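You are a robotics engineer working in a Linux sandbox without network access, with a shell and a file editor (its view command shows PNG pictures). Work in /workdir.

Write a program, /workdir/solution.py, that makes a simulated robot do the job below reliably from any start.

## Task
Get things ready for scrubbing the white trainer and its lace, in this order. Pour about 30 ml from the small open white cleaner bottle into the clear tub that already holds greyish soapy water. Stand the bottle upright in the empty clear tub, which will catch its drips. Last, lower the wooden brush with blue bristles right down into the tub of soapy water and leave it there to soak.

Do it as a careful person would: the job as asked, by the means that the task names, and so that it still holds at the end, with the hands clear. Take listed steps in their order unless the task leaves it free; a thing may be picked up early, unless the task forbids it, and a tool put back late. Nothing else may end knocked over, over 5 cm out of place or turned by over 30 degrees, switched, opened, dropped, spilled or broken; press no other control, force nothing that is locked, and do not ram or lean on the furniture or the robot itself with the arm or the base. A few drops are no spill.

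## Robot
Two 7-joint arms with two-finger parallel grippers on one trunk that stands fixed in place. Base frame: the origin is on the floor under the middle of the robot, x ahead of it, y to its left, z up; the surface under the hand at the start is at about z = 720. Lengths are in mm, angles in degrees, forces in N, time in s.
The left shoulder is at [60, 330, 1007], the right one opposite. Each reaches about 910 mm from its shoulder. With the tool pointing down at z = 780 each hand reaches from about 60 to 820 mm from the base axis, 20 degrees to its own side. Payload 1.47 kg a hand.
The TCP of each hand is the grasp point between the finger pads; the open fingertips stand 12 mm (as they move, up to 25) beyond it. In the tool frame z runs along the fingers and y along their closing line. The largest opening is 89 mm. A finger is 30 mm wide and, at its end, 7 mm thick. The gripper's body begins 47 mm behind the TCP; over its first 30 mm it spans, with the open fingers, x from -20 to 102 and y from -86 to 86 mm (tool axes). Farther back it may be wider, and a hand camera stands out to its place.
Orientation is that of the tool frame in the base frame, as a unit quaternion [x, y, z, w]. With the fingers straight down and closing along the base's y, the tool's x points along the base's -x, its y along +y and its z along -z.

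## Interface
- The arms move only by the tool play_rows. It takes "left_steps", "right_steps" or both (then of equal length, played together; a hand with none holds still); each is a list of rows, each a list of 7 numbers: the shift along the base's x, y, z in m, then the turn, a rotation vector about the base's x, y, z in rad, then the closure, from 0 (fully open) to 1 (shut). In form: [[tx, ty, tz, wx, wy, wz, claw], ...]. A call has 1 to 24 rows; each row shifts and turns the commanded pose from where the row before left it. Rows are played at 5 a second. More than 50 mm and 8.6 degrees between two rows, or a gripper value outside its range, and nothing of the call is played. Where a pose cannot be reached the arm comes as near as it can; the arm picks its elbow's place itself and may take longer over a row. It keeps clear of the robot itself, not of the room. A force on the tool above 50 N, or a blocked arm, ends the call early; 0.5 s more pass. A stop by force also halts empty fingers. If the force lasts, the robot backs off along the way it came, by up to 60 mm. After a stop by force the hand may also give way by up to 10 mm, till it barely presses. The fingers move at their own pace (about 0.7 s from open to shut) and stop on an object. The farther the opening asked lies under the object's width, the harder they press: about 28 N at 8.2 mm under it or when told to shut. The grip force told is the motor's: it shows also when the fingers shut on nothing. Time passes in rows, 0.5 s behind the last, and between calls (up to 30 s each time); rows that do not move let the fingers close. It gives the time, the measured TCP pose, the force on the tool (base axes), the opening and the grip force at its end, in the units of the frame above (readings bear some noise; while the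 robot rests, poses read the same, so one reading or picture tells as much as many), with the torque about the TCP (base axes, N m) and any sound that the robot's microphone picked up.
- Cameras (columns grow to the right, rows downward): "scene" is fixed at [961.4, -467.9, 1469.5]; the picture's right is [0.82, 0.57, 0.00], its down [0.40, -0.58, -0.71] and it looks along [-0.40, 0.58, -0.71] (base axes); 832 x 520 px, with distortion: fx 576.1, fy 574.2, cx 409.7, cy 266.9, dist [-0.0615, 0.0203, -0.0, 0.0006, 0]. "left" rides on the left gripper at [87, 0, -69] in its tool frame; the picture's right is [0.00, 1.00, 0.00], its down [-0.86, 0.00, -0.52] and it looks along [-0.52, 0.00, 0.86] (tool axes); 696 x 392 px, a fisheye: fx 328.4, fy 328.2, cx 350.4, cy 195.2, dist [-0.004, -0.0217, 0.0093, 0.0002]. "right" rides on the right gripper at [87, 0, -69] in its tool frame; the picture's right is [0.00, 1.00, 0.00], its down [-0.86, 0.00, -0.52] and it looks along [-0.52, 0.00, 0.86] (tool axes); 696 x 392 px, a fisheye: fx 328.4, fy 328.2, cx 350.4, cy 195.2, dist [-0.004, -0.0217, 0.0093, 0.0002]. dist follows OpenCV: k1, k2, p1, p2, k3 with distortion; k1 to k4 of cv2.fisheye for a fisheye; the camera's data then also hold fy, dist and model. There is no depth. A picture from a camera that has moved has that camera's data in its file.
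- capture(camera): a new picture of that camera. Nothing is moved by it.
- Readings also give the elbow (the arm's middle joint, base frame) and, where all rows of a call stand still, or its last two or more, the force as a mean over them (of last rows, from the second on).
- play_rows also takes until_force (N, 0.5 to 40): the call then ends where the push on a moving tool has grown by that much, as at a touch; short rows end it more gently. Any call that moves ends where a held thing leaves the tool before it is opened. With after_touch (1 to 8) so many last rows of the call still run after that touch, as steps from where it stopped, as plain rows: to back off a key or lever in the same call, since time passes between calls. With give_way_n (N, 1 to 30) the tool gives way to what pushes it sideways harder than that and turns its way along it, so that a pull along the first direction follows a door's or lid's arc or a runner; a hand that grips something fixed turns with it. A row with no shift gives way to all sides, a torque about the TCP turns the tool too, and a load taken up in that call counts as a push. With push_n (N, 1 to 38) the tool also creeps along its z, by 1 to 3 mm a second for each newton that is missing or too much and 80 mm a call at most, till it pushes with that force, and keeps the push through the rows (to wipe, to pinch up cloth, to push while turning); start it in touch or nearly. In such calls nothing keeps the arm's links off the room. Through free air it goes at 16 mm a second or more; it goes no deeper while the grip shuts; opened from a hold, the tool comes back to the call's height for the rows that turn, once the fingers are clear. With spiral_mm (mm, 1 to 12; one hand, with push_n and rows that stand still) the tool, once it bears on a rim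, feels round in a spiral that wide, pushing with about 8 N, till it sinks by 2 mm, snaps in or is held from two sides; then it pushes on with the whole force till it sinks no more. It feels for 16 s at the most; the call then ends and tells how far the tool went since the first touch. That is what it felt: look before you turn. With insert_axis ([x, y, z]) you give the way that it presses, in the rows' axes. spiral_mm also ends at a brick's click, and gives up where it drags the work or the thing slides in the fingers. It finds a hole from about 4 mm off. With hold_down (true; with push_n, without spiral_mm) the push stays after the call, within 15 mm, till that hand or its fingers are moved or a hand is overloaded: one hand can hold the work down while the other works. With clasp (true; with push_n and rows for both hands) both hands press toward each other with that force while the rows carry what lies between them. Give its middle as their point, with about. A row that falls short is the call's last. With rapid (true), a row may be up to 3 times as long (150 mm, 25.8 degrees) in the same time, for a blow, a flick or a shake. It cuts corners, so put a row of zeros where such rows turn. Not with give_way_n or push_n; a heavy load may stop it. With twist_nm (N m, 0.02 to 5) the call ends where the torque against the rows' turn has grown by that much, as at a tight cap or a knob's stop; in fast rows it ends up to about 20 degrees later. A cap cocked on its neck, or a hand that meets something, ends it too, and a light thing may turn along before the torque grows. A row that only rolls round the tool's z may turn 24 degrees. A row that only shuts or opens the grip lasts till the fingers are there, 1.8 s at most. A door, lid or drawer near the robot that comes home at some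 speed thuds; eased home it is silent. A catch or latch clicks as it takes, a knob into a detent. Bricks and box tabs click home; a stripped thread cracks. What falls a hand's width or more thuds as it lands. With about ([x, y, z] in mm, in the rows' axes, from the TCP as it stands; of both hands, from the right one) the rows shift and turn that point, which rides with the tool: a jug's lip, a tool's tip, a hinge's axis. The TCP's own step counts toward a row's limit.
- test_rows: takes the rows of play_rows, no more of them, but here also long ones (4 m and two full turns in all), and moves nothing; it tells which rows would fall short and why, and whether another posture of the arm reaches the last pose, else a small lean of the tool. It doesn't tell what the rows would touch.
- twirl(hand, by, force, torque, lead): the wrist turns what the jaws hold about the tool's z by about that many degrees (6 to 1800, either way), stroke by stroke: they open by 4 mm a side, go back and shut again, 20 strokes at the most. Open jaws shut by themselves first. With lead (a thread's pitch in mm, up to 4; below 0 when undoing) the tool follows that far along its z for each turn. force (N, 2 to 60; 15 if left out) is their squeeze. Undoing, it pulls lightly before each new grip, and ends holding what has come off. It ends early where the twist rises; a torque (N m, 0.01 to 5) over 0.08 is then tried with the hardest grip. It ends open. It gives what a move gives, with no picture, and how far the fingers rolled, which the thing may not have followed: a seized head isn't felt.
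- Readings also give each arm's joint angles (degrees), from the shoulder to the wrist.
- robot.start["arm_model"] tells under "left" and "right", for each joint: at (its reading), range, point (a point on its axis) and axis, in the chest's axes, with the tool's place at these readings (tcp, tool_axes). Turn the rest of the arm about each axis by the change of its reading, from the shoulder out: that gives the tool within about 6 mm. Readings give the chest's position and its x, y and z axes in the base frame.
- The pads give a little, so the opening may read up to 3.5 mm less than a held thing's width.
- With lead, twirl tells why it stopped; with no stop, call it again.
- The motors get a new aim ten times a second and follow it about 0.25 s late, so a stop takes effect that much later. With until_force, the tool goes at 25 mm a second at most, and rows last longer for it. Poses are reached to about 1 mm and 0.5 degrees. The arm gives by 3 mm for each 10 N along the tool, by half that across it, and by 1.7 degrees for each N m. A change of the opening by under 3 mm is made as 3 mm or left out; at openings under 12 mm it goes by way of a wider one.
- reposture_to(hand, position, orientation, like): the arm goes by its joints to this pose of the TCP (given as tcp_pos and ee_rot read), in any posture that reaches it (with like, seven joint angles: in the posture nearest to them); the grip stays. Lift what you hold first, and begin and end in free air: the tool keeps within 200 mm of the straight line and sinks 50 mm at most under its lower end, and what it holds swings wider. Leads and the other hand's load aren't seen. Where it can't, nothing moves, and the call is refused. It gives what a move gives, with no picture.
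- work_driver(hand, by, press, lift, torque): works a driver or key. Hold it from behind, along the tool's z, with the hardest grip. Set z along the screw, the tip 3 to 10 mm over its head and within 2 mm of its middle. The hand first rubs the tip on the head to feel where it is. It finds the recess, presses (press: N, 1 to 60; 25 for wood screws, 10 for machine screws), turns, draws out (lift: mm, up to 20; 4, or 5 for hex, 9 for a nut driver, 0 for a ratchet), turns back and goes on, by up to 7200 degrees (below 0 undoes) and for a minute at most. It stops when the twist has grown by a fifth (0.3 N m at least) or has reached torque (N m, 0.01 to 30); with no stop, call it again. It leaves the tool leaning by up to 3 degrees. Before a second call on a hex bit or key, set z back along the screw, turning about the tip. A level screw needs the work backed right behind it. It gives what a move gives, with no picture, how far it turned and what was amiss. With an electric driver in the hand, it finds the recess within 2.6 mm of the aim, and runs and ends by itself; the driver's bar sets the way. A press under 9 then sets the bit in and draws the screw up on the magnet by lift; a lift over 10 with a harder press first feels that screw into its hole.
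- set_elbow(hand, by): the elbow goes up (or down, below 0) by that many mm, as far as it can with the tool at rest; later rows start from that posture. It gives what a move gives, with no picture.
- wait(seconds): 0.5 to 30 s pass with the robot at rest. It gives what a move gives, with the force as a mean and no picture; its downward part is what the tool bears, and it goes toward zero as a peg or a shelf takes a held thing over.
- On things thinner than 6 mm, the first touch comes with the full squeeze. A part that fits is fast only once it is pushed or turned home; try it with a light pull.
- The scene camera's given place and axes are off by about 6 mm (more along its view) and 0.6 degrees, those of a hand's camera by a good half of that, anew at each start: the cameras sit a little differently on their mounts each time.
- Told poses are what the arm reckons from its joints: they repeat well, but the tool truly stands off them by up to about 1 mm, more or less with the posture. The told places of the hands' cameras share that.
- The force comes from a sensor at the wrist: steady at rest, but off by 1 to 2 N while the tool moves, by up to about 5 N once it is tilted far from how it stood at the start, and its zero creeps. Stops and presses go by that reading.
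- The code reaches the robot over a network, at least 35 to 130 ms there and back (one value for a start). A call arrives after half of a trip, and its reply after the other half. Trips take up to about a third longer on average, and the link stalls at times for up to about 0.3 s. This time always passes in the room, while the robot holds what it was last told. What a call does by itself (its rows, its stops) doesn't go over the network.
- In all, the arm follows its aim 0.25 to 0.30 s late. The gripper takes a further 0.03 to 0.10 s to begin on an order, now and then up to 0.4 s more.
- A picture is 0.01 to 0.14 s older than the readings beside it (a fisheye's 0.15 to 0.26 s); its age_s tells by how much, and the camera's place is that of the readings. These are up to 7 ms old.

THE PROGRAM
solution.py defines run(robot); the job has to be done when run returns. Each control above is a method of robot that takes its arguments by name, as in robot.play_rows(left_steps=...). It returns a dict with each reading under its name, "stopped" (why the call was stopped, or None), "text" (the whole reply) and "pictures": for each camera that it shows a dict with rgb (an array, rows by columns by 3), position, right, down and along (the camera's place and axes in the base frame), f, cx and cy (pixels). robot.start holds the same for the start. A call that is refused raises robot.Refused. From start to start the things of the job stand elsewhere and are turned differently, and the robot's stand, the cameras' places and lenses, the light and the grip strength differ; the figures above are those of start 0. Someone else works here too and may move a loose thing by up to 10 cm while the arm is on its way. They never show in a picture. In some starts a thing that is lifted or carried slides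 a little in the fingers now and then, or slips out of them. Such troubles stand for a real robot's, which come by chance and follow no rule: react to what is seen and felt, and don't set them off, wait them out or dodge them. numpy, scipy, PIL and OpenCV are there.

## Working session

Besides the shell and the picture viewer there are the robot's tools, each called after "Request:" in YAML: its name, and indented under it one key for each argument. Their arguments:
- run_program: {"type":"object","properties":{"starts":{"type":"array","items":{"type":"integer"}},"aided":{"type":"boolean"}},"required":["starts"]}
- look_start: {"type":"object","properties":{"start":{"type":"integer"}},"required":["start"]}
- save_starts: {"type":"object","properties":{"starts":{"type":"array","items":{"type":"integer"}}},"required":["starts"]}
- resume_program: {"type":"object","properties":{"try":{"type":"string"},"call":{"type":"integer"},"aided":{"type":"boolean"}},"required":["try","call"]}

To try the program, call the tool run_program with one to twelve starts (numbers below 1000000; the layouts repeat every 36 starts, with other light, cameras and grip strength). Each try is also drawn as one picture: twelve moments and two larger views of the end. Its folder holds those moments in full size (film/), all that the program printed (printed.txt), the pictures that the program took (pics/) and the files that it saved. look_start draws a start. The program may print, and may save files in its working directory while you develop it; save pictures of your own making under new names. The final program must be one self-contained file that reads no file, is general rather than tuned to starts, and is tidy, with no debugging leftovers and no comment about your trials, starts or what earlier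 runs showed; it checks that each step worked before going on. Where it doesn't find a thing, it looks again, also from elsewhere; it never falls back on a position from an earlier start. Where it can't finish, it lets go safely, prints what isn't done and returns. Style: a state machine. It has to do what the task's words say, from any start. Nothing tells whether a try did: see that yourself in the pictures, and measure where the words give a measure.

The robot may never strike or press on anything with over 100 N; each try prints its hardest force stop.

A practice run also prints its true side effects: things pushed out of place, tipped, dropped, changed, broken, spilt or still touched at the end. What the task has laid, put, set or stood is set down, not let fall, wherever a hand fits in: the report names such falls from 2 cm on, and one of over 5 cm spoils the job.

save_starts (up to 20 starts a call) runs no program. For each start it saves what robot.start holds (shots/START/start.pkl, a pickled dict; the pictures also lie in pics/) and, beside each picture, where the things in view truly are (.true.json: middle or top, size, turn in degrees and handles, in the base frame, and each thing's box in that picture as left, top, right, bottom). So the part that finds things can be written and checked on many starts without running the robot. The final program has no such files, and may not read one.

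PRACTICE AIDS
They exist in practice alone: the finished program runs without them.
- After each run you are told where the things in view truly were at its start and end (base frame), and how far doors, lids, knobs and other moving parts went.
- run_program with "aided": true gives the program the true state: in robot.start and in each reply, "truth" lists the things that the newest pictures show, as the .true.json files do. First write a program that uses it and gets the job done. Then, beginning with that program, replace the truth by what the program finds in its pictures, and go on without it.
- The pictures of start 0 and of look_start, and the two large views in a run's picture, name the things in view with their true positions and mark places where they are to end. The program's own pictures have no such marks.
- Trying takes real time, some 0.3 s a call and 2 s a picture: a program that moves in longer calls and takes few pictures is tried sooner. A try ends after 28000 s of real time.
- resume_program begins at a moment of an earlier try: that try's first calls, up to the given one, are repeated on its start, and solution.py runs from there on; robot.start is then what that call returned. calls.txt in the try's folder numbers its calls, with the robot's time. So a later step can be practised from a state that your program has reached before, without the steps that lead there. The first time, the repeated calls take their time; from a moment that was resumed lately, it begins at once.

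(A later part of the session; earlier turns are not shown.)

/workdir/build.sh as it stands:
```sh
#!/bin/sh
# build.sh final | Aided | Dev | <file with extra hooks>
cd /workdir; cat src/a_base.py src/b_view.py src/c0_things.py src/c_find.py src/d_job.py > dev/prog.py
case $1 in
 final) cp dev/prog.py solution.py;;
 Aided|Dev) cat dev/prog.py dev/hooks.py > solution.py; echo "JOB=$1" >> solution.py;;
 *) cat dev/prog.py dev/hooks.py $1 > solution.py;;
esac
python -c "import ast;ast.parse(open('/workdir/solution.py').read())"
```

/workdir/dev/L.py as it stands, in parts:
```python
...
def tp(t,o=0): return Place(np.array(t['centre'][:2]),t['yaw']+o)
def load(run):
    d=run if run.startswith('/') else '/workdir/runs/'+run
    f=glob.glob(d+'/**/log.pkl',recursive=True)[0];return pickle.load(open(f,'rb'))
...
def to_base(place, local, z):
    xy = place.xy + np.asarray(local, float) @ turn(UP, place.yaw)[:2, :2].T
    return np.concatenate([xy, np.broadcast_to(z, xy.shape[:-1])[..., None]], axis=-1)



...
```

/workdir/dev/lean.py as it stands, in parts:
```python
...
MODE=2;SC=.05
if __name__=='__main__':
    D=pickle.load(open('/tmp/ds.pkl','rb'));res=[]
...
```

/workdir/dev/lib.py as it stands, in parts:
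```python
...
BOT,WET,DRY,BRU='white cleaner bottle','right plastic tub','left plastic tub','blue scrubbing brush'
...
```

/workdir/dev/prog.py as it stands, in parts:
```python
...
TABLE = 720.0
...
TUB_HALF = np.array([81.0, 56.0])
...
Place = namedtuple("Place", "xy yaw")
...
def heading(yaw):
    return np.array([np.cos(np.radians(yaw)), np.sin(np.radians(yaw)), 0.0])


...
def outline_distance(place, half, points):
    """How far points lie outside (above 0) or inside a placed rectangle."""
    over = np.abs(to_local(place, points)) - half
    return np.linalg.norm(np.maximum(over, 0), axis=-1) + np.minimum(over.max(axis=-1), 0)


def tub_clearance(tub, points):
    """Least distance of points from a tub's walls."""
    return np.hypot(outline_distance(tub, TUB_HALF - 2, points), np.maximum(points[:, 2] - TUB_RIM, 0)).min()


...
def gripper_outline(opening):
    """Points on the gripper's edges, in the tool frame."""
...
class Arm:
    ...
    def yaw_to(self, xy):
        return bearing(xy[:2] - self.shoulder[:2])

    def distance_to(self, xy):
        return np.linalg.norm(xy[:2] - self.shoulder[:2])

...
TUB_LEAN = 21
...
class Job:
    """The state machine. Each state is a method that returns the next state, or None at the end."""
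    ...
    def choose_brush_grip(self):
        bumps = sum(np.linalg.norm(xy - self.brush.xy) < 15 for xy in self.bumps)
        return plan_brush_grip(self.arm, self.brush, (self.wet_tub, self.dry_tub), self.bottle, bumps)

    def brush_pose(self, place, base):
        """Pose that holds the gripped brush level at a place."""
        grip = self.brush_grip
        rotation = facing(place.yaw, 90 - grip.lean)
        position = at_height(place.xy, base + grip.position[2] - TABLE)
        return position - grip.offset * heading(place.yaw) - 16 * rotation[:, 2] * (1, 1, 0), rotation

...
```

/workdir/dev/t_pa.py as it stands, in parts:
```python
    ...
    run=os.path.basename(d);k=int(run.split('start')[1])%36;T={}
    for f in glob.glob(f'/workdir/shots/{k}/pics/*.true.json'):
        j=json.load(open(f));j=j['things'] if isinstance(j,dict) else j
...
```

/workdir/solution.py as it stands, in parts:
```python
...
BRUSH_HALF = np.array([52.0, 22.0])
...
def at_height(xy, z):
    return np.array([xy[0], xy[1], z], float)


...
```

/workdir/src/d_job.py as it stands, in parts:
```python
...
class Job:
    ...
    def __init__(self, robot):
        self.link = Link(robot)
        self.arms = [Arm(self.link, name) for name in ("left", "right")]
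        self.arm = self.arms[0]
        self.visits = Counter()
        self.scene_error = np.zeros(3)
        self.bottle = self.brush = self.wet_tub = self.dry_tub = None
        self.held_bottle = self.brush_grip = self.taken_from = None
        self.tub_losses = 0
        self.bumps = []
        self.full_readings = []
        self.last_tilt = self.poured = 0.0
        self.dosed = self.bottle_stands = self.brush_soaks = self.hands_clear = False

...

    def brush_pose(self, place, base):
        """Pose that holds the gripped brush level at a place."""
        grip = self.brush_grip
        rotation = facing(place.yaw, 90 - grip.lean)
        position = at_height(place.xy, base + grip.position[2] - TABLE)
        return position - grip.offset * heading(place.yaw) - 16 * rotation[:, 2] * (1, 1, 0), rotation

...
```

View /workdir/view/a.png

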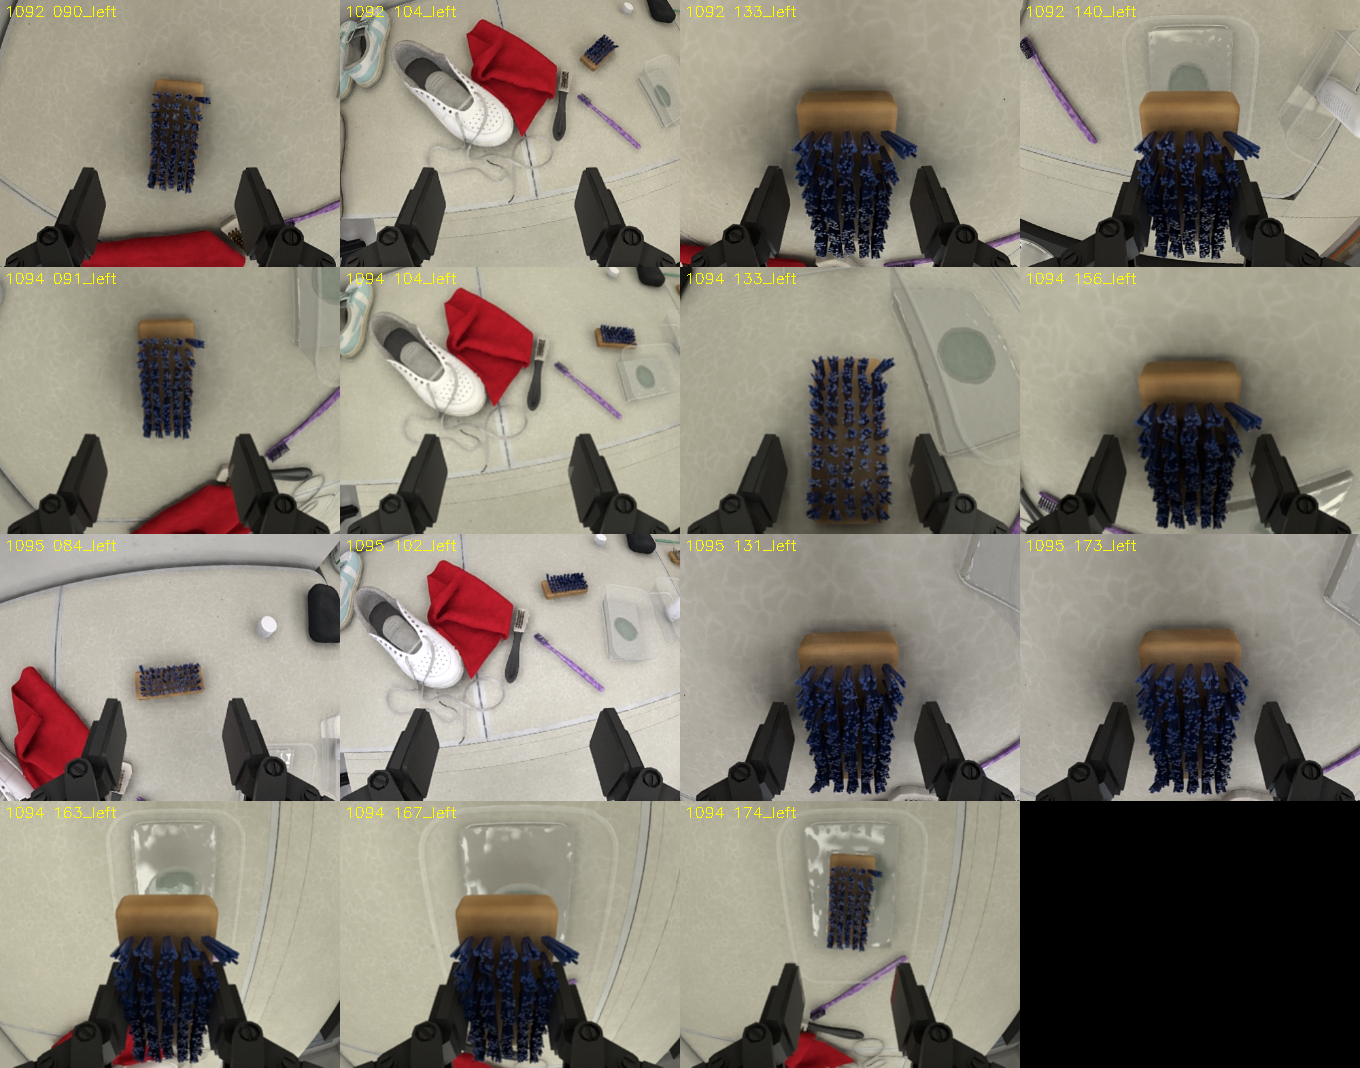

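```bash
cd /workdir/dev && cat > t_fs.py <<'E'
from L import *
import types,time
def layouts():
    for k in range(36):
        T={}
        for f in glob.glob(f'/workdir/shots/{k}/pics/*.true.json'):
            j=json.load(open(f));j=j['things'] if isinstance(j,dict) else j
            for t in j: T[t['name']]=t
        yield k,T,pickle.load(open(f'/workdir/shots/{k}/start.pkl','rb'))
def edge(pl): return to_base(pl,[(x,y) for x in np.linspace(-52,52,9) for y in(-22,22)]+[(-52,0),(52,0)],TABLE+10)
if __name__=='__main__':
  rng=np.random.default_rng(0);n=nf=0
  for k,T,st in layouts():
    j=Job(types.SimpleNamespace(start=st));j.wet_tub=tp(T[WET],90);j.dry_tub=tp(T[DRY],90);j.bottle=j.dry_tub.xy;b=tp(T[BRU]);tubs=(j.wet_tub,j.dry_tub)
    for i in range(9):
        xy=b.xy+(i>0)*rng.uniform(50,100)*heading(rng.uniform(130,260))[:2];j.brush=Place(xy,b.yaw+rng.uniform(-10,10))
        if min(tub_clearance(t,edge(j.brush)) for t in tubs)<8 or min(outline_distance(t,TUB_HALF,xy) for t in tubs)<0: continue
        j.arm=a=min(j.arms,key=lambda a:max(a.distance_to(xy),a.distance_to(j.wet_tub.xy)));g=j.choose_brush_grip();n+=1
        if g is None: print(k,i,'no grip',np.round(xy),round(a.distance_to(xy)));continue
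        if g.lean<=TUB_LEAN: continue
        nf+=1;j.brush_grip=g;yaw=a.yaw_to(xy)
        spot=j.brush_spot() if hasattr(j,'brush_spot') else Place(xy-max(0,a.distance_to(xy)-775)*heading(yaw)[:2],yaw)
        p,R=j.brush_pose(spot,TABLE);pts=np.vstack([edge(spot),p+gripper_outline(70)@R.T]);c=min(tub_clearance(t,pts) for t in tubs)
        j.brush_grip=None;j.brush=spot;g2=j.choose_brush_grip()
        if c<8 or g2 is None or g2.lean>TUB_LEAN: print(k,i,np.round(xy),'d',round(a.distance_to(xy)),'lean',g.lean,'clear',round(c),'shift',np.round(spot.xy-xy),'next lean',g2 and g2.lean)
  print(n,nf)
E
timeout 550 python t_fs.py
```

```text
3 4 [823.   6.] d 829 lean 36 clear 8 shift [-50.  21.] next lean 15
286 7
```

```bash
cd /workdir/dev && sed -i 's/for i in range(9):/for i in range(60):/; s/        j.arm=a=min/        if min(tub_clearance(t,edge(j.brush)) for t in tubs)>45: continue\n        j.arm=a=min/' t_fs.py && time timeout 570 python t_fs.py | tail -60
```

```text
14 13 [683.  95.] d 665 lean 51 clear 0 shift [0. 0.] next lean 0
14 54 [685.  93.] d 668 lean 33 clear 1 shift [0. 0.] next lean 0
388 2
real	0m28.933s
user	0m28.968s
sys	0m0.125s
```

```bash
cd /workdir && cat > dev/x10.py <<'E'
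def run(robot):
    j=Job(robot);a=j.arms[0];a.closure=1
    print(a.position,a.opening,robot.start['stopped'],robot.start['left_grasp_force'],robot.start['left_contact_force'],robot.start['left_ft_torque'])
    robot.capture(camera='left');robot.capture(camera='scene')
    for i in range(4):
        r=robot.play_rows(left_steps=[[0,0,.01,0,0,0,1]]*2);print(r['left_tcp_pos'],r['left_grip_width'],r['stopped'],r['left_contact_force'])
        robot.capture(camera='left');robot.capture(camera='scene')
E
./build.sh dev/x10.py
```

```text
(no output)
```

Request:
resume_program:
  try: "039_start1095"
  call: 157

```text
start 1095: the program ran to its end; ended at 289 s after 14 calls; force stops 0; side effects: blue brush was dropped, not set down; blue scrubbing brush was let fall 8 cm into its place; picture: runs/040_start1095/film.png
truly, at the start (base frame, mm): white cleaner bottle middle [924.0, 141.0, 777.0], turned -74.0 degrees; right plastic tub middle [625.0, 114.0, 751.0], turned 77.0 degrees; left plastic tub middle [650.0, -60.0, 751.0], turned -90.0 degrees; blue scrubbing brush middle [824.0, 250.0, 737.0], turned -89.0 degrees; sponge middle [730.0, -230.0, 736.0]
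truly, at the end (base frame, mm): white cleaner bottle middle [652.0, -60.0, 781.0], turned -104.0 degrees; right plastic tub middle [625.0, 114.0, 751.0], turned 77.0 degrees; left plastic tub middle [650.0, -60.0, 751.0], turned -90.0 degrees; blue scrubbing brush middle [750.0, 222.0, 737.0], turned -75.0 degrees; black suede brush middle [630.0, 359.0, 730.0], turned -20.0 degrees; purple toothbrush middle [574.0, 262.0, 728.0], turned 40.0 degrees; white bottle cap middle [900.0, 70.0, 734.0], turned -90.0 degrees; red cloth middle [739.0, 454.0, 733.0], its own corners [[571.0, 459.0, 743.0], [752.0, 444.0, 725.0], [830.0, 537.0, 723.0], [788.0, 463.0, 773.0]], 45% lying open; black polishing block middle [923.0, -77.0, 742.0], turned -94.0 degrees; white shoelace middle [555.0, 530.0, 735.0]; unlaced white trainer middle [680.0, 586.0, 773.0], turned -138.0 degrees; sponge middle [730.0, -230.0, 736.0]
truly, parts that move: spray bottle trigger turns from 0 (shut) to 20 (open) degrees: -0 at the start, -0 to -0 on the way, -0 at the end; small spray bottle trigger turns from 0 (shut) to 20 (open) degrees: -0 at the start, -0 to -0 on the way, -0 at the end
[753.1 222.2 799.4] 43.9 None 28.0 [-0.5, -0.4, -1.1] [0.07, -0.08, 0.01]
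[753.5, 222.6, 819.2] 43.9 None [-0.1, -0.1, -1.5]
[753.8, 221.9, 839.9] 43.9 None [0.0, -0.1, -0.4]
[753.8, 223.1, 843.1] 0.0 stopped in row 1 (left hand): the held thing left the tool; the commanded pose is now the measured one [-0.2, -0.1, -0.5]
[753.7, 222.9, 863.1] 0.0 None [-0.1, -0.1, -0.6]
```

```bash
cd /workdir && python - <<'E'
p='src/d_job.py';s=open(p).read()
old='''    def brush_pose(self, place, base):'''
new='''    def brush_spot(self):
        """A place close to the brush's own, in line with the arm, within easy reach and clear of the tubs."""
        yaw = self.arm.yaw_to(self.brush.xy)
        along = heading(yaw)[:2]
        nearer = self.brush.xy - max(0, self.arm.distance_to(self.brush.xy) - 775) * along

        def clearance(xy):
            spine = xy + np.linspace(-BRUSH_HALF[0], BRUSH_HALF[0], 5)[:, None] * along
            return min(outline_distance(tub, TUB_HALF, spine).min() for tub in (self.wet_tub, self.dry_tub))

        spots = [nearer + shift * heading(yaw + aside)[:2] for shift in range(0, 51, 10) for aside in (0, 90, -90)]
        return Place(max(spots, key=lambda xy: min(clearance(xy), BRUSH_HALF[1] + 10)), yaw)

    def brush_pose(self, place, base):'''
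assert s.count(old)==1;s=s.replace(old,new)
old='''        arm = self.arm
        yaw = arm.yaw_to(self.brush.xy)
        spot = Place(self.brush.xy - max(0, arm.distance_to(self.brush.xy) - 775) * heading(yaw)[:2], yaw)
'''
new='''        arm, spot = self.arm, self.brush_spot()
'''
assert s.count(old)==1;s=s.replace(old,new)
open(p,'w').write(s)
E
./build.sh final; awk 'length>120' solution.py; cd dev; sed -i 's/if c<8 or g2 is None/if c<25 or g2 is None/' t_fs.py; python t_fs.py | tail; cd ..; grep -n "def fetch_brush" -A13 solution.py
```

```text
14 13 [683.  95.] d 665 lean 51 clear 0 shift [ 37. -14.] next lean 0
14 54 [685.  93.] d 668 lean 33 clear 5 shift [ 37. -14.] next lean 0
388 2
1220:    def fetch_brush(self):
1221-        """Lay a far brush down nearer and in line with the arm, where it can be gripped more steeply."""
1222-        arm, spot = self.arm, self.brush_spot()
1223-        position, rotation = self.brush_pose(spot, TABLE)
1224-        arm.move(position + 45 * UP, rotation, step=15)
1225-        if not arm.lower_onto(position, rotation, 30):
1226-            raise Trouble("the brush does not come to rest on the table")
1227-        self.brush = spot
1228-        self.let_go(70)
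1229-        return self.take_brush
1230-
1231-    def soak_brush(self):
1232-        """Lower the brush to the floor of the soapy tub and let go."""
1233-        arm = self.arm
```

```bash
cd /workdir && python - <<'E'
p='src/d_job.py';s=open(p).read()
a=s.index('    def brush_spot(self):');b=s.index('    def brush_pose(self, place, base):')
s=s[:a]+'''    def brush_spot(self):
        """A place close to the brush's own, in line with the arm, within easy reach and clear of the tubs."""
        yaw = self.arm.yaw_to(self.brush.xy)
        nearer = self.brush.xy - max(0, self.arm.distance_to(self.brush.xy) - 775) * heading(yaw)[:2]
        spine = np.linspace(-BRUSH_HALF[0], BRUSH_HALF[0], 5)[:, None] * heading(yaw)

        def clearance(spot):
            position, rotation = self.brush_pose(spot, TABLE)
            hand, back = position + gripper_outline(70) @ rotation.T, at_height(spot.xy, TABLE) + spine
            return min(min(tub_clearance(tub, hand), tub_clearance(tub, back) - BRUSH_HALF[1], 10)
                       for tub in (self.wet_tub, self.dry_tub))

        return max((Place(nearer + shift * heading(yaw + aside)[:2], yaw)
                    for shift in range(0, 61, 10) for aside in (0, 45, -45, 90, -90)), key=clearance)

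'''+s[b:]
open(p,'w').write(s)
E
./build.sh final; awk 'length>120' solution.py; cd dev; python t_fs.py | tail; sed -i 's/>45: continue/>4500: continue/; s/range(60)/range(25)/' t_fs.py; timeout 500 python t_fs.py | tail -20
```

```text
14 13 [683.  95.] d 665 lean 51 clear 1 shift [36. 16.] next lean 0
14 54 [685.  93.] d 668 lean 33 clear 10 shift [55. 25.] next lean 0
388 2
1 5 [848.  43.] d 839 lean 36 clear 13 shift [-51.  19.] next lean 18
1 6 [852.  45.] d 842 lean 33 clear 12 shift [-63.  23.] next lean 15
4 2 [682. 103.] d 662 lean 48 clear 1 shift [54. 25.] next lean 0
796 11
```

```bash
cd /workdir && python - <<'E'
p='src/d_job.py';s=open(p).read()
a=s.index('    def brush_spot(self):');b=s.index('    def brush_pose(self, place, base):')
s=s[:a]+'''    def brush_spot(self):
        """A place close to the brush's own, about in line with the arm, within easy reach and clear of the tubs."""
        yaw = self.arm.yaw_to(self.brush.xy)
        nearer = self.brush.xy - max(0, self.arm.distance_to(self.brush.xy) - 775) * heading(yaw)[:2]
        spine = np.linspace(-BRUSH_HALF[0], BRUSH_HALF[0], 5)[:, None]

        def clearance(spot):
            position, rotation = self.brush_pose(spot, TABLE)
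            hand = position + gripper_outline(70) @ rotation.T
            back = at_height(spot.xy, TABLE) + spine * heading(spot.yaw)
            return min(min(tub_clearance(tub, hand), tub_clearance(tub, back) - BRUSH_HALF[1], 10)
                       for tub in (self.wet_tub, self.dry_tub))

        choices = itertools.product(range(0, 51, 10), (0, 30, -30), (0, 90, -90))
        return max((Place(nearer + shift * heading(yaw + aside)[:2], yaw + swing) for shift, swing, aside in choices),
                   key=clearance)

'''+s[b:]
open(p,'w').write(s)
E
./build.sh final; awk 'length>120' solution.py; cd dev; timeout 280 python t_fs.py | tail -20;  sed -i 's/>4500: continue/>45: continue/; s/range(25)/range(150)/' t_fs.py; timeout 280 python t_fs.py | tail -20
```

```text
1 5 [848.  43.] d 839 lean 36 clear 13 shift [-51.  19.] next lean 18
1 6 [852.  45.] d 842 lean 33 clear 12 shift [-63.  23.] next lean 15
4 2 [682. 103.] d 662 lean 48 clear 3 shift [17. 47.] next lean 0
796 11
14 28 [679.  93.] d 663 lean 45 clear 2 shift [ 28. -11.] next lean 0
14 65 [686.  96.] d 668 lean 27 clear 13 shift [ 47. -18.] next lean 3
14 70 [684.  98.] d 665 lean 45 clear 2 shift [14. 37.] next lean 0
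14 101 [684. 111.] d 661 lean 39 clear 9 shift [17. 47.] next lean 0
14 111 [687.  78.] d 675 lean 39 clear 6 shift [ 46. -19.] next lean 3
17 99 [680.  71.] d 672 lean 42 clear 16 shift [19. 46.] next lean 0
26 6 [739.  32.] d 741 lean 51 clear 14 shift [12. 27.] next lean 6
26 21 [732.  30.] d 736 lean 39 clear 16 shift [16. 37.] next lean 6
26 85 [740.  30.] d 743 lean 48 clear 11 shift [12. 27.] next lean 9
1036 9
```

```bash
cd /workdir && sed -i 's/itertools.product(range(0, 51, 10), (0, 30, -30), (0, 90, -90))/itertools.product(range(0, 91, 15), (0, 30, -30), (0, 90, -90))/' src/d_job.py && ./build.sh final && cd dev && timeout 280 python t_fs.py | tail -20; cat > x11.py <<'E'
def run(robot):
    j=Job(robot);j.dosed=True;j.poured=29
    real=j.brush_spot
    def spot():
        s=real();print('brush',j.brush,'lean',j.brush_grip.lean,'spot',s);return s
    j.brush_spot=spot;j.run()
E
cd ..; ./build.sh dev/x11.py
```

```text
14 28 [679.  93.] d 663 lean 45 clear 19 shift [27. 70.] next lean 0
14 65 [686.  96.] d 668 lean 27 clear 13 shift [ 42. -16.] next lean 0
14 70 [684.  98.] d 665 lean 45 clear 10 shift [21. 56.] next lean 0
14 101 [684. 111.] d 661 lean 39 clear 19 shift [20. 57.] next lean 0
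14 111 [687.  78.] d 675 lean 39 clear 10 shift [ 70. -28.] next lean 9
17 99 [680.  71.] d 672 lean 42 clear 11 shift [17. 42.] next lean 0
26 6 [739.  32.] d 741 lean 51 clear 14 shift [12. 27.] next lean 6
26 21 [732.  30.] d 736 lean 39 clear 21 shift [18. 41.] next lean 6
26 85 [740.  30.] d 743 lean 48 clear 11 shift [12. 27.] next lean 9
1036 9
```

Request:
resume_program:
  try: "039_start1094"
  call: 85

```text
start 1094: the program ran to its end; ended at 301 s after 76 calls; force stops 0; side effects: none; picture: runs/041_start1094/film.png
truly, at the start (base frame, mm): white cleaner bottle middle [870.0, 183.0, 777.0], turned -116.0 degrees; right plastic tub middle [580.0, 60.0, 751.0], turned 0.0 degrees; left plastic tub middle [650.0, -110.0, 751.0], turned -90.0 degrees; blue scrubbing brush middle [747.0, 144.0, 737.0], turned 81.0 degrees; purple toothbrush middle [574.0, 211.0, 728.0], turned 40.0 degrees; black suede brush middle [630.0, 309.0, 730.0], turned -20.0 degrees; white shoelace middle [555.0, 479.0, 735.0]
truly, at the end (base frame, mm): white cleaner bottle middle [650.0, -108.0, 781.0], turned -143.0 degrees; right plastic tub middle [580.0, 60.0, 751.0], turned 0.0 degrees; left plastic tub middle [650.0, -110.0, 751.0], turned -90.0 degrees; blue scrubbing brush middle [580.0, 62.0, 741.0], turned 90.0 degrees; white shoelace middle [555.0, 479.0, 735.0]; black suede brush middle [630.0, 309.0, 730.0], turned -20.0 degrees; purple toothbrush middle [574.0, 211.0, 728.0], turned 40.0 degrees; unlaced white trainer middle [680.0, 536.0, 773.0], turned -138.0 degrees; red cloth middle [739.0, 404.0, 733.0], its own corners [[571.0, 409.0, 743.0], [752.0, 394.0, 725.0], [831.0, 487.0, 723.0], [788.0, 413.0, 773.0]],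 45% lying open; sponge middle [730.0, -280.0, 736.0]
truly, parts that move: spray bottle trigger turns from 0 (shut) to 20 (open) degrees: -0 at the start, -0 to -0 on the way, -0 at the end
brush Place(xy=array([686.16012004, 109.94752765]), yaw=np.float64(79.40236518487939)) lean 51 spot Place(xy=array([706.05049728, 166.55470823]), yaw=np.float64(-49.36022652288229))
Done: about 29 ml poured, the bottle stands in the empty tub, the brush soaks.
```

```bash
cd /workdir && ./build.sh final && awk 'length>120' solution.py; cp solution.py dev/solution_v7.py; tail -4 solution.py
```

```text
def run(robot):
    Job(robot).run()
```

Request:
run_program:
  starts: [1104,1105,1106,1107,1108,1109,1110,1111,1113,1114,1115,1116]

```text
start 1104: the program ran to its end; ended at 188 s after 107 calls; force stops 0; side effects: none; picture: runs/042_start1104/film.png
truly, at the start (base frame, mm): white cleaner bottle middle [820.0, -9.0, 777.0], turned 110.0 degrees; right plastic tub middle [580.0, 60.0, 751.0], turned 0.0 degrees; left plastic tub middle [650.0, -110.0, 751.0], turned -90.0 degrees; blue scrubbing brush middle [761.0, 128.0, 737.0], turned 120.0 degrees; purple toothbrush middle [574.0, 212.0, 728.0], turned 40.0 degrees; black suede brush middle [630.0, 309.0, 730.0], turned -20.0 degrees; white shoelace middle [555.0, 480.0, 735.0]; red cloth middle [739.0, 404.0, 733.0], its own corners [[571.0, 409.0, 743.0], [752.0, 394.0, 725.0], [830.0, 487.0, 723.0], [788.0, 413.0, 773.0]], 45% lying open; unlaced white trainer middle [680.0, 536.0, 773.0], turned -138.0 degrees
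truly, at the end (base frame, mm): white cleaner bottle middle [650.0, -110.0, 781.0], turned 108.0 degrees; right plastic tub middle [582.0, 60.0, 751.0], turned -1.0 degrees; left plastic tub middle [650.0, -110.0, 751.0], turned -90.0 degrees; blue scrubbing brush middle [587.0, 68.0, 741.0], turned 89.0 degrees; white shoelace middle [555.0, 480.0, 735.0]; black suede brush middle [630.0, 309.0, 730.0], turned -20.0 degrees; purple toothbrush middle [574.0, 212.0, 728.0], turned 40.0 degrees; unlaced white trainer middle [680.0, 536.0, 773.0], turned -138.0 degrees; red cloth middle [739.0, 404.0, 733.0], its own corners [[571.0, 409.0, 743.0], [752.0, 394.0, 725.0], [830.0, 487.0, 723.0], [788.0, 413.0, 773.0]], 45% lying open; sponge middle [730.0, -280.0, 736.0]
truly, parts that move: spray bottle trigger turns from 0 (shut) to 20 (open) degrees: -0 at the start, -0 to -0 on the way, -0 at the end
Done: about 30 ml poured, the bottle stands in the empty tub, the brush soaks.

start 1105: the program ran to its end; ended at 185 s after 106 calls; force stops 0; side effects: none; picture: runs/042_start1105/film.png
truly, at the start (base frame, mm): white cleaner bottle middle [907.0, 178.0, 777.0], turned 87.0 degrees; right plastic tub middle [580.0, 10.0, 751.0], turned 0.0 degrees; left plastic tub middle [706.0, -175.0, 751.0], turned -6.0 degrees; blue scrubbing brush middle [810.0, 153.0, 737.0], turned 86.0 degrees; purple toothbrush middle [574.0, 161.0, 728.0], turned 40.0 degrees; white shoelace middle [555.0, 429.0, 735.0]; black suede brush middle [630.0, 259.0, 730.0], turned -20.0 degrees
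truly, at the end (base frame, mm): white cleaner bottle middle [705.0, -181.0, 781.0], turned 59.0 degrees; right plastic tub middle [580.0, 10.0, 751.0], turned 0.0 degrees; left plastic tub middle [706.0, -175.0, 751.0], turned -6.0 degrees; blue scrubbing brush middle [581.0, 2.0, 741.0], turned 88.0 degrees; white shoelace middle [555.0, 429.0, 735.0]; unlaced white trainer middle [680.0, 486.0, 773.0], turned -138.0 degrees; black suede brush middle [630.0, 259.0, 730.0], turned -20.0 degrees; sponge middle [730.0, -330.0, 736.0]; purple toothbrush middle [574.0, 161.0, 728.0], turned 40.0 degrees; red cloth middle [739.0, 354.0, 733.0], its own corners [[571.0, 359.0, 743.0], [752.0, 344.0, 725.0], [831.0, 437.0, 723.0], [788.0, 363.0, 773.0]], 45% lying open
truly, parts that move: spray bottle trigger turns from 0 (shut) to 20 (open) degrees: -0 at the start, -0 to -0 on the way, -0 at the end
Done: about 31 ml poured, the bottle stands in the empty tub, the brush soaks.

start 1106: the program ran to its end; ended at 186 s after 106 calls; force stops 0; side effects: none; picture: runs/042_start1106/film.png
truly, at the start (base frame, mm): white cleaner bottle middle [856.0, 130.0, 777.0], turned -16.0 degrees; right plastic tub middle [630.0, -40.0, 751.0], turned 0.0 degrees; left plastic tub middle [687.0, -228.0, 751.0], turned 109.0 degrees; blue scrubbing brush middle [775.0, 97.0, 737.0], turned 98.0 degrees; purple toothbrush middle [624.0, 111.0, 728.0], turned 40.0 degrees; white shoelace middle [605.0, 379.0, 735.0]; black suede brush middle [680.0, 209.0, 730.0], turned -20.0 degrees
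truly, at the end (base frame, mm): white cleaner bottle middle [695.0, -223.0, 781.0], turned -42.0 degrees; right plastic tub middle [630.0, -40.0, 751.0], turned 0.0 degrees; left plastic tub middle [687.0, -228.0, 751.0], turned 109.0 degrees; blue scrubbing brush middle [631.0, -41.0, 741.0], turned 90.0 degrees; white shoelace middle [605.0, 379.0, 735.0]; unlaced white trainer middle [730.0, 436.0, 773.0], turned -138.0 degrees; black suede brush middle [680.0, 209.0, 730.0], turned -20.0 degrees; sponge middle [780.0, -380.0, 736.0]
Done: about 32 ml poured, the bottle stands in the empty tub, the brush soaks.

start 1107: the program ran to its end; ended at 474 s after 247 calls; force stops 0; side effects: none; picture: runs/042_start1107/film.png
truly, at the start (base frame, mm): white cleaner bottle middle [819.0, 44.0, 777.0], turned -128.0 degrees; right plastic tub middle [593.0, -32.0, 751.0], turned 90.0 degrees; left plastic tub middle [656.0, -175.0, 751.0], turned -83.0 degrees; blue scrubbing brush middle [789.0, 149.0, 737.0], turned 76.0 degrees; purple toothbrush middle [574.0, 161.0, 728.0], turned 40.0 degrees
truly, at the end (base frame, mm): white cleaner bottle middle [821.0, 46.0, 777.0], turned -127.0 degrees; right plastic tub middle [593.0, -32.0, 751.0], turned 90.0 degrees; left plastic tub middle [656.0, -175.0, 751.0], turned -83.0 degrees; blue scrubbing brush middle [789.0, 149.0, 737.0], turned 76.0 degrees; white shoelace middle [555.0, 429.0, 735.0]; unlaced white trainer middle [680.0, 486.0, 773.0], turned -138.0 degrees; black suede brush middle [630.0, 259.0, 730.0], turned -20.0 degrees; sponge middle [730.0, -330.0, 736.0]; purple toothbrush middle [574.0, 161.0, 728.0], turned 40.0 degrees; red cloth middle [739.0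, 354.0, 733.0], its own corners [[571.0, 359.0, 743.0], [752.0, 344.0, 725.0], [831.0, 437.0, 723.0], [788.0, 363.0, 773.0]], 45% lying open
truly, parts that move: spray bottle trigger turns from 0 (shut) to 20 (open) degrees: -0 at the start, -0 to -0 on the way, -0 at the end
Not done: pouring the cleaner; standing the bottle in the empty tub; putting the brush in the soapy water

start 1108: the program ran to its end; ended at 508 s after 269 calls; force stops 0; side effects: none; picture: runs/042_start1108/film.png
truly, at the start (base frame, mm): white cleaner bottle middle [723.0, 16.0, 777.0], turned 72.0 degrees; right plastic tub middle [580.0, 10.0, 751.0], turned 0.0 degrees; left plastic tub middle [627.0, -152.0, 751.0], turned 97.0 degrees; blue scrubbing brush middle [823.0, 188.0, 737.0], turned 133.0 degrees
truly, at the end (base frame, mm): white cleaner bottle middle [628.0, -150.0, 781.0], turned 90.0 degrees; right plastic tub middle [583.0, 11.0, 751.0], turned -1.0 degrees; left plastic tub middle [627.0, -152.0, 751.0], turned 97.0 degrees; blue scrubbing brush middle [585.0, 15.0, 741.0], turned 87.0 degrees; white shoelace middle [555.0, 429.0, 735.0]; unlaced white trainer middle [680.0, 486.0, 773.0], turned -138.0 degrees; black suede brush middle [630.0, 259.0, 730.0], turned -20.0 degrees; purple toothbrush middle [574.0, 161.0, 728.0], turned 40.0 degrees; sponge middle [730.0, -330.0, 736.0]; red cloth middle [739.0, 354.0, 733.0], its own corners [[571.0, 359.0, 743.0], [752.0, 344.0, 725.0], [831.0, 437.0, 723.0], [788.0, 363.0, 773.0]], 45% lying open
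truly, parts that move: spray bottle trigger turns from 0 (shut) to 20 (open) degrees: -0 at the start, -0 to -0 on the way, -0 at the end
take_bottle: the bottle has slid too far down
take_bottle: the held thing has slipped
take_bottle: the bottle has slid too far down
take_bottle: the held thing has slipped
Done: about 31 ml poured, the bottle stands in the empty tub, the brush soaks.

start 1109: the program ran to its end; ended at 196 s after 107 calls; force stops 0; side effects: none; picture: runs/042_start1109/film.png
truly, at the start (base frame, mm): white cleaner bottle middle [755.0, -22.0, 777.0], turned 171.0 degrees; right plastic tub middle [605.0, -68.0, 751.0], turned -99.0 degrees; left plastic tub middle [650.0, -210.0, 751.0], turned -90.0 degrees; blue scrubbing brush middle [803.0, 126.0, 737.0], turned 135.0 degrees; purple toothbrush middle [574.0, 111.0, 728.0], turned 40.0 degrees; black suede brush middle [630.0, 209.0, 730.0], turned -20.0 degrees; white shoelace middle [555.0, 379.0, 735.0]
truly, at the end (base frame, mm): white cleaner bottle middle [650.0, -211.0, 781.0], turned 157.0 degrees; right plastic tub middle [605.0, -68.0, 751.0], turned -99.0 degrees; left plastic tub middle [650.0, -210.0, 751.0], turned -90.0 degrees; blue scrubbing brush middle [602.0, -68.0, 741.0], turned 172.0 degrees; white shoelace middle [555.0, 379.0, 735.0]; unlaced white trainer middle [680.0, 436.0, 773.0], turned -138.0 degrees; sponge middle [730.0, -380.0, 736.0]; black suede brush middle [630.0, 209.0, 730.0], turned -20.0 degrees; red cloth middle [739.0, 304.0, 733.0], its own corners [[571.0, 309.0, 743.0], [752.0, 294.0, 725.0], [830.0, 387.0, 723.0], [788.0, 313.0, 773.0]], 45% lying open; purple toothbrush middle [574.0, 111.0, 728.0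], turned 40.0 degrees; lace loop middle [590.0, 767.0, 813.0]
truly, parts that move: spray bottle trigger turns from 0 (shut) to 20 (open) degrees: -0 at the start, -0 to -0 on the way, -0 at the end
Done: about 30 ml poured, the bottle stands in the empty tub, the brush soaks.

start 1110: the program ran to its end; ended at 185 s after 107 calls; force stops 0; side effects: none; picture: runs/042_start1110/film.png
truly, at the start (base frame, mm): white cleaner bottle middle [750.0, -2.0, 777.0], turned -56.0 degrees; right plastic tub middle [570.0, 35.0, 751.0], turned -69.0 degrees; left plastic tub middle [606.0, -140.0, 751.0], turned 89.0 degrees; blue scrubbing brush middle [776.0, 190.0, 737.0], turned -124.0 degrees; purple toothbrush middle [574.0, 211.0, 728.0], turned 40.0 degrees; sponge middle [730.0, -280.0, 736.0]; black suede brush middle [630.0, 309.0, 730.0], turned -20.0 degrees; white shoelace middle [555.0, 479.0, 735.0]
truly, at the end (base frame, mm): white cleaner bottle middle [608.0, -139.0, 781.0], turned -62.0 degrees; right plastic tub middle [570.0, 35.0, 751.0], turned -69.0 degrees; left plastic tub middle [606.0, -140.0, 751.0], turned 89.0 degrees; blue scrubbing brush middle [572.0, 34.0, 741.0], turned -159.0 degrees; white shoelace middle [555.0, 479.0, 735.0]; black suede brush middle [630.0, 309.0, 730.0], turned -20.0 degrees; purple toothbrush middle [574.0, 211.0, 728.0], turned 40.0 degrees; unlaced white trainer middle [680.0, 536.0, 773.0], turned -138.0 degrees; red cloth middle [739.0, 404.0, 733.0], its own corners [[571.0, 409.0, 743.0], [752.0, 394.0, 725.0], [831.0, 487.0, 723.0], [788.0, 413.0, 773.0]], 45% lying open; sponge middle [730.0, -280.0, 736.0]
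truly, parts that move: spray bottle trigger turns from 0 (shut) to 20 (open) degrees: -0 at the start, -0 to -0 on the way, -0 at the end
Done: about 30 ml poured, the bottle stands in the empty tub, the brush soaks.

start 1111: the program ran to its end; ended at 189 s after 107 calls; force stops 0; side effects: none; picture: runs/042_start1111/film.png
truly, at the start (base frame, mm): white cleaner bottle middle [764.0, -158.0, 777.0], turned 12.0 degrees; right plastic tub middle [580.0, 10.0, 751.0], turned 0.0 degrees; left plastic tub middle [602.0, -171.0, 751.0], turned 3.0 degrees; blue scrubbing brush middle [800.0, 190.0, 737.0], turned 41.0 degrees; purple toothbrush middle [574.0, 161.0, 728.0], turned 40.0 degrees; black suede brush middle [630.0, 259.0, 730.0], turned -20.0 degrees; white shoelace middle [555.0, 429.0, 735.0]
truly, at the end (base frame, mm): white cleaner bottle middle [604.0, -168.0, 781.0], turned 16.0 degrees; right plastic tub middle [580.0, 10.0, 751.0], turned 0.0 degrees; left plastic tub middle [602.0, -171.0, 751.0], turned 3.0 degrees; blue scrubbing brush middle [584.0, 18.0, 741.0], turned -91.0 degrees; white shoelace middle [555.0, 429.0, 735.0]; unlaced white trainer middle [680.0, 486.0, 773.0], turned -138.0 degrees; black suede brush middle [630.0, 259.0, 730.0], turned -20.0 degrees; sponge middle [730.0, -330.0, 736.0]; purple toothbrush middle [574.0, 161.0, 728.0], turned 40.0 degrees; red cloth middle [739.0, 354.0, 733.0], its own corners [[571.0, 359.0, 743.0], [752.0, 344.0, 725.0], [831.0, 437.0, 723.0], [788.0, 363.0, 773.0]], 45% lying open
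truly, parts that move: spray bottle trigger turns from 0 (shut) to 20 (open) degrees: -0 at the start, -0 to -0 on the way, -0 at the end
Done: about 31 ml poured, the bottle stands in the empty tub, the brush soaks.

start 1113: the program ran to its end; ended at 187 s after 107 calls; force stops 0; side effects: none; picture: runs/042_start1113/film.png
truly, at the start (base frame, mm): white cleaner bottle middle [878.0, 72.0, 777.0], turned 165.0 degrees; right plastic tub middle [630.0, 10.0, 751.0], turned 0.0 degrees; left plastic tub middle [723.0, -178.0, 751.0], turned -76.0 degrees; blue scrubbing brush middle [770.0, 137.0, 737.0], turned -150.0 degrees; purple toothbrush middle [624.0, 161.0, 728.0], turned 40.0 degrees; black suede brush middle [680.0, 259.0, 730.0], turned -20.0 degrees
truly, at the end (base frame, mm): white cleaner bottle middle [718.0, -182.0, 781.0], turned 144.0 degrees; right plastic tub middle [630.0, 10.0, 751.0], turned -1.0 degrees; left plastic tub middle [723.0, -178.0, 751.0], turned -76.0 degrees; blue scrubbing brush middle [634.0, 11.0, 741.0], turned 89.0 degrees; white shoelace middle [605.0, 429.0, 735.0]; unlaced white trainer middle [730.0, 486.0, 773.0], turned -138.0 degrees; black suede brush middle [680.0, 259.0, 730.0], turned -20.0 degrees; purple toothbrush middle [624.0, 161.0, 728.0], turned 40.0 degrees; sponge middle [780.0, -330.0, 736.0]; red cloth middle [789.0, 354.0, 733.0], its own corners [[621.0, 359.0, 743.0], [802.0, 344.0, 725.0], [881.0, 437.0, 723.0], [838.0, 363.0, 773.0]], 45% lying open
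truly, parts that move: spray bottle trigger turns from 0 (shut) to 20 (open) degrees: -0 at the start, -0 to -0 on the way, -0 at the end
Done: about 30 ml poured, the bottle stands in the empty tub, the brush soaks.

start 1114: the program ran to its end; ended at 189 s after 105 calls; force stops 0; side effects: none; picture: runs/042_start1114/film.png
truly, at the start (base frame, mm): white cleaner bottle middle [866.0, 97.0, 777.0], turned 154.0 degrees; right plastic tub middle [599.0, 3.0, 751.0], turned -112.0 degrees; left plastic tub middle [650.0, -160.0, 751.0], turned -90.0 degrees; blue scrubbing brush middle [747.0, 137.0, 737.0], turned 82.0 degrees; purple toothbrush middle [574.0, 161.0, 728.0], turned 40.0 degrees; black suede brush middle [630.0, 259.0, 730.0], turned -20.0 degrees; white shoelace middle [555.0, 429.0, 735.0]
truly, at the end (base frame, mm): white cleaner bottle middle [649.0, -157.0, 781.0], turned 140.0 degrees; right plastic tub middle [599.0, 3.0, 751.0], turned -112.0 degrees; left plastic tub middle [650.0, -160.0, 751.0], turned -90.0 degrees; blue scrubbing brush middle [595.0, -2.0, 741.0], turned 157.0 degrees; white shoelace middle [555.0, 429.0, 735.0]; unlaced white trainer middle [680.0, 486.0, 773.0], turned -138.0 degrees; black suede brush middle [630.0, 259.0, 730.0], turned -20.0 degrees; sponge middle [730.0, -330.0, 736.0]; purple toothbrush middle [574.0, 161.0, 728.0], turned 40.0 degrees; red cloth middle [739.0, 354.0, 733.0], its own corners [[571.0, 359.0, 743.0], [752.0, 344.0, 725.0], [831.0, 437.0, 723.0], [788.0, 363.0, 773.0]], 45% lying open
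truly, parts that move: spray bottle trigger turns from 0 (shut) to 20 (open) degrees: -0 at the start, -0 to -0 on the way, -0 at the end
Done: about 32 ml poured, the bottle stands in the empty tub, the brush soaks.

start 1115: the program ran to its end; ended at 325 s after 186 calls; force stops 0; side effects: none; picture: runs/042_start1115/film.png
truly, at the start (base frame, mm): white cleaner bottle middle [821.0, -58.0, 777.0], turned 150.0 degrees; right plastic tub middle [642.0, -10.0, 751.0], turned -70.0 degrees; left plastic tub middle [700.0, -160.0, 751.0], turned -90.0 degrees; blue scrubbing brush middle [864.0, 190.0, 737.0], turned 81.0 degrees; purple toothbrush middle [624.0, 161.0, 728.0], turned 40.0 degrees; black suede brush middle [680.0, 259.0, 730.0], turned -20.0 degrees; white shoelace middle [605.0, 429.0, 735.0]
truly, at the end (base frame, mm): white cleaner bottle middle [699.0, -157.0, 781.0], turned 146.0 degrees; right plastic tub middle [641.0, -8.0, 751.0], turned -70.0 degrees; left plastic tub middle [700.0, -160.0, 751.0], turned -90.0 degrees; blue scrubbing brush middle [641.0, -3.0, 741.0], turned -160.0 degrees; white shoelace middle [605.0, 429.0, 735.0]; unlaced white trainer middle [730.0, 486.0, 773.0], turned -138.0 degrees; black suede brush middle [680.0, 259.0, 730.0], turned -20.0 degrees; purple toothbrush middle [624.0, 161.0, 728.0], turned 40.0 degrees; sponge middle [780.0, -330.0, 736.0]; red cloth middle [789.0, 354.0, 733.0], its own corners [[621.0, 359.0, 743.0], [802.0, 344.0, 725.0], [881.0, 437.0, 723.0], [838.0, 363.0, 773.0]], 45% lying open
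truly, parts that move: spray bottle trigger turns from 0 (shut) to 20 (open) degrees: -0 at the start, -0 to -0 on the way, -0 at the end
take_brush: the hand met something beside the brush
Done: about 30 ml poured, the bottle stands in the empty tub, the brush soaks.

start 1116: the program ran to its end; ended at 279 s after 149 calls; force stops 0; side effects: none; picture: runs/042_start1116/film.png
truly, at the start (base frame, mm): white cleaner bottle middle [848.0, -51.0, 777.0], turned -92.0 degrees; right plastic tub middle [590.0, 67.0, 751.0], turned -96.0 degrees; left plastic tub middle [665.0, -136.0, 751.0], turned 82.0 degrees; blue scrubbing brush middle [863.0, 192.0, 737.0], turned 77.0 degrees; purple toothbrush middle [624.0, 211.0, 728.0], turned 40.0 degrees; black suede brush middle [680.0, 309.0, 730.0], turned -20.0 degrees; white shoelace middle [605.0, 479.0, 735.0]
truly, at the end (base frame, mm): white cleaner bottle middle [662.0, -135.0, 781.0], turned -92.0 degrees; right plastic tub middle [590.0, 67.0, 751.0], turned -96.0 degrees; left plastic tub middle [665.0, -136.0, 751.0], turned 82.0 degrees; blue scrubbing brush middle [583.0, 65.0, 741.0], turned 171.0 degrees; white shoelace middle [605.0, 479.0, 735.0]; black suede brush middle [680.0, 309.0, 730.0], turned -20.0 degrees; purple toothbrush middle [624.0, 211.0, 728.0], turned 40.0 degrees; unlaced white trainer middle [730.0, 536.0, 773.0], turned -138.0 degrees; red cloth middle [789.0, 404.0, 733.0], its own corners [[621.0, 409.0, 743.0], [802.0, 394.0, 725.0], [881.0, 487.0, 723.0], [838.0, 413.0, 773.0]], 45% lying open
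truly, parts that move: spray bottle trigger turns from 0 (shut) to 20 (open) degrees: -0 at the start, -0 to -0 on the way, -0 at the end; small spray bottle trigger turns from 0 (shut) to 20 (open) degrees: -0 at the start, -0 to -0 on the way, -0 at the end
take_brush: the hand met something beside the brush
Done: about 30 ml poured, the bottle stands in the empty tub, the brush soaks.
```

```bash
cd /workdir; sed -n '25,100p' runs/042_start1107/calls.txt | awk '{printf "%s:%s:%s ", $1,$2,substr($4,1,4)}'; echo; ls runs/042_start1107/pics | grep -v json | head -50 | tr '\n' ' '
```

```text
25:50.2:capt 26:50.3:capt 27:51.4:play 28:55.0:play 29:56.1:wait 30:56.2:capt 31:56.4:capt 32:59.3:play 33:60.4:wait 34:60.5:capt 35:65.7:play 36:67.0:wait 37:67.0:capt 38:70.9:play 39:72.0:wait 40:72.0:capt 41:72.2:capt 42:76.5:play 43:80.3:play 44:81.4:wait 45:81.5:capt 46:81.7:capt 47:87.8:play 48:89.5:play 49:90.6:wait 50:90.7:capt 51:90.9:capt 52:94.1:play 53:98.0:play 54:99.1:wait 55:99.1:capt 56:99.3:capt 57:105.4:play 58:107.8:play 59:108.9:wait 60:109.0:capt 61:109.1:capt 62:113.8:play 63:117.6:play 64:118.7:wait 65:118.7:capt 66:118.9:capt 67:125.1:play 68:127.6:play 69:128.7:wait 70:128.7:capt 71:128.9:capt 72:133.2:play 73:137.8:play 74:138.9:wait 75:139.0:capt 76:139.1:capt 77:144.9:play 78:147.3:play 79:148.4:wait 80:148.5:capt 81:148.6:capt 82:153.7:play 83:157.5:play 84:158.6:wait 85:158.7:capt 86:158.9:capt 87:165.0:play 88:167.4:play 89:168.5:wait 90:168.6:capt 91:168.7:capt 92:173.7:play 93:177.7:play 94:178.8:wait 95:178.9:capt 96:179.1:capt 97:185.1:play 98:187.5:play 99:188.6:wait 100:188.6:capt 
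000_left.png 000_right.png 000_scene.png 005_left.png 006_right.png 007_scene.png 012_left.png 013_right.png 017_left.png 018_right.png 024_left.png 025_scene.png 028_left.png 029_scene.png 034_left.png 035_scene.png 038_left.png 042_left.png 046_left.png 047_scene.png 052_left.png 053_scene.png 058_left.png 059_scene.png 064_left.png 065_scene.png 070_left.png 071_scene.png 076_left.png 077_scene.png 082_left.png 083_scene.png 088_left.png 089_scene.png 094_left.png 095_scene.png 100_left.png 101_scene.png 106_left.png 107_scene.png 112_left.png 113_scene.png 118_left.png 119_scene.png 124_left.png 125_scene.png 129_left.png 130_scene.png 134_left.png 135_scene.png 
```

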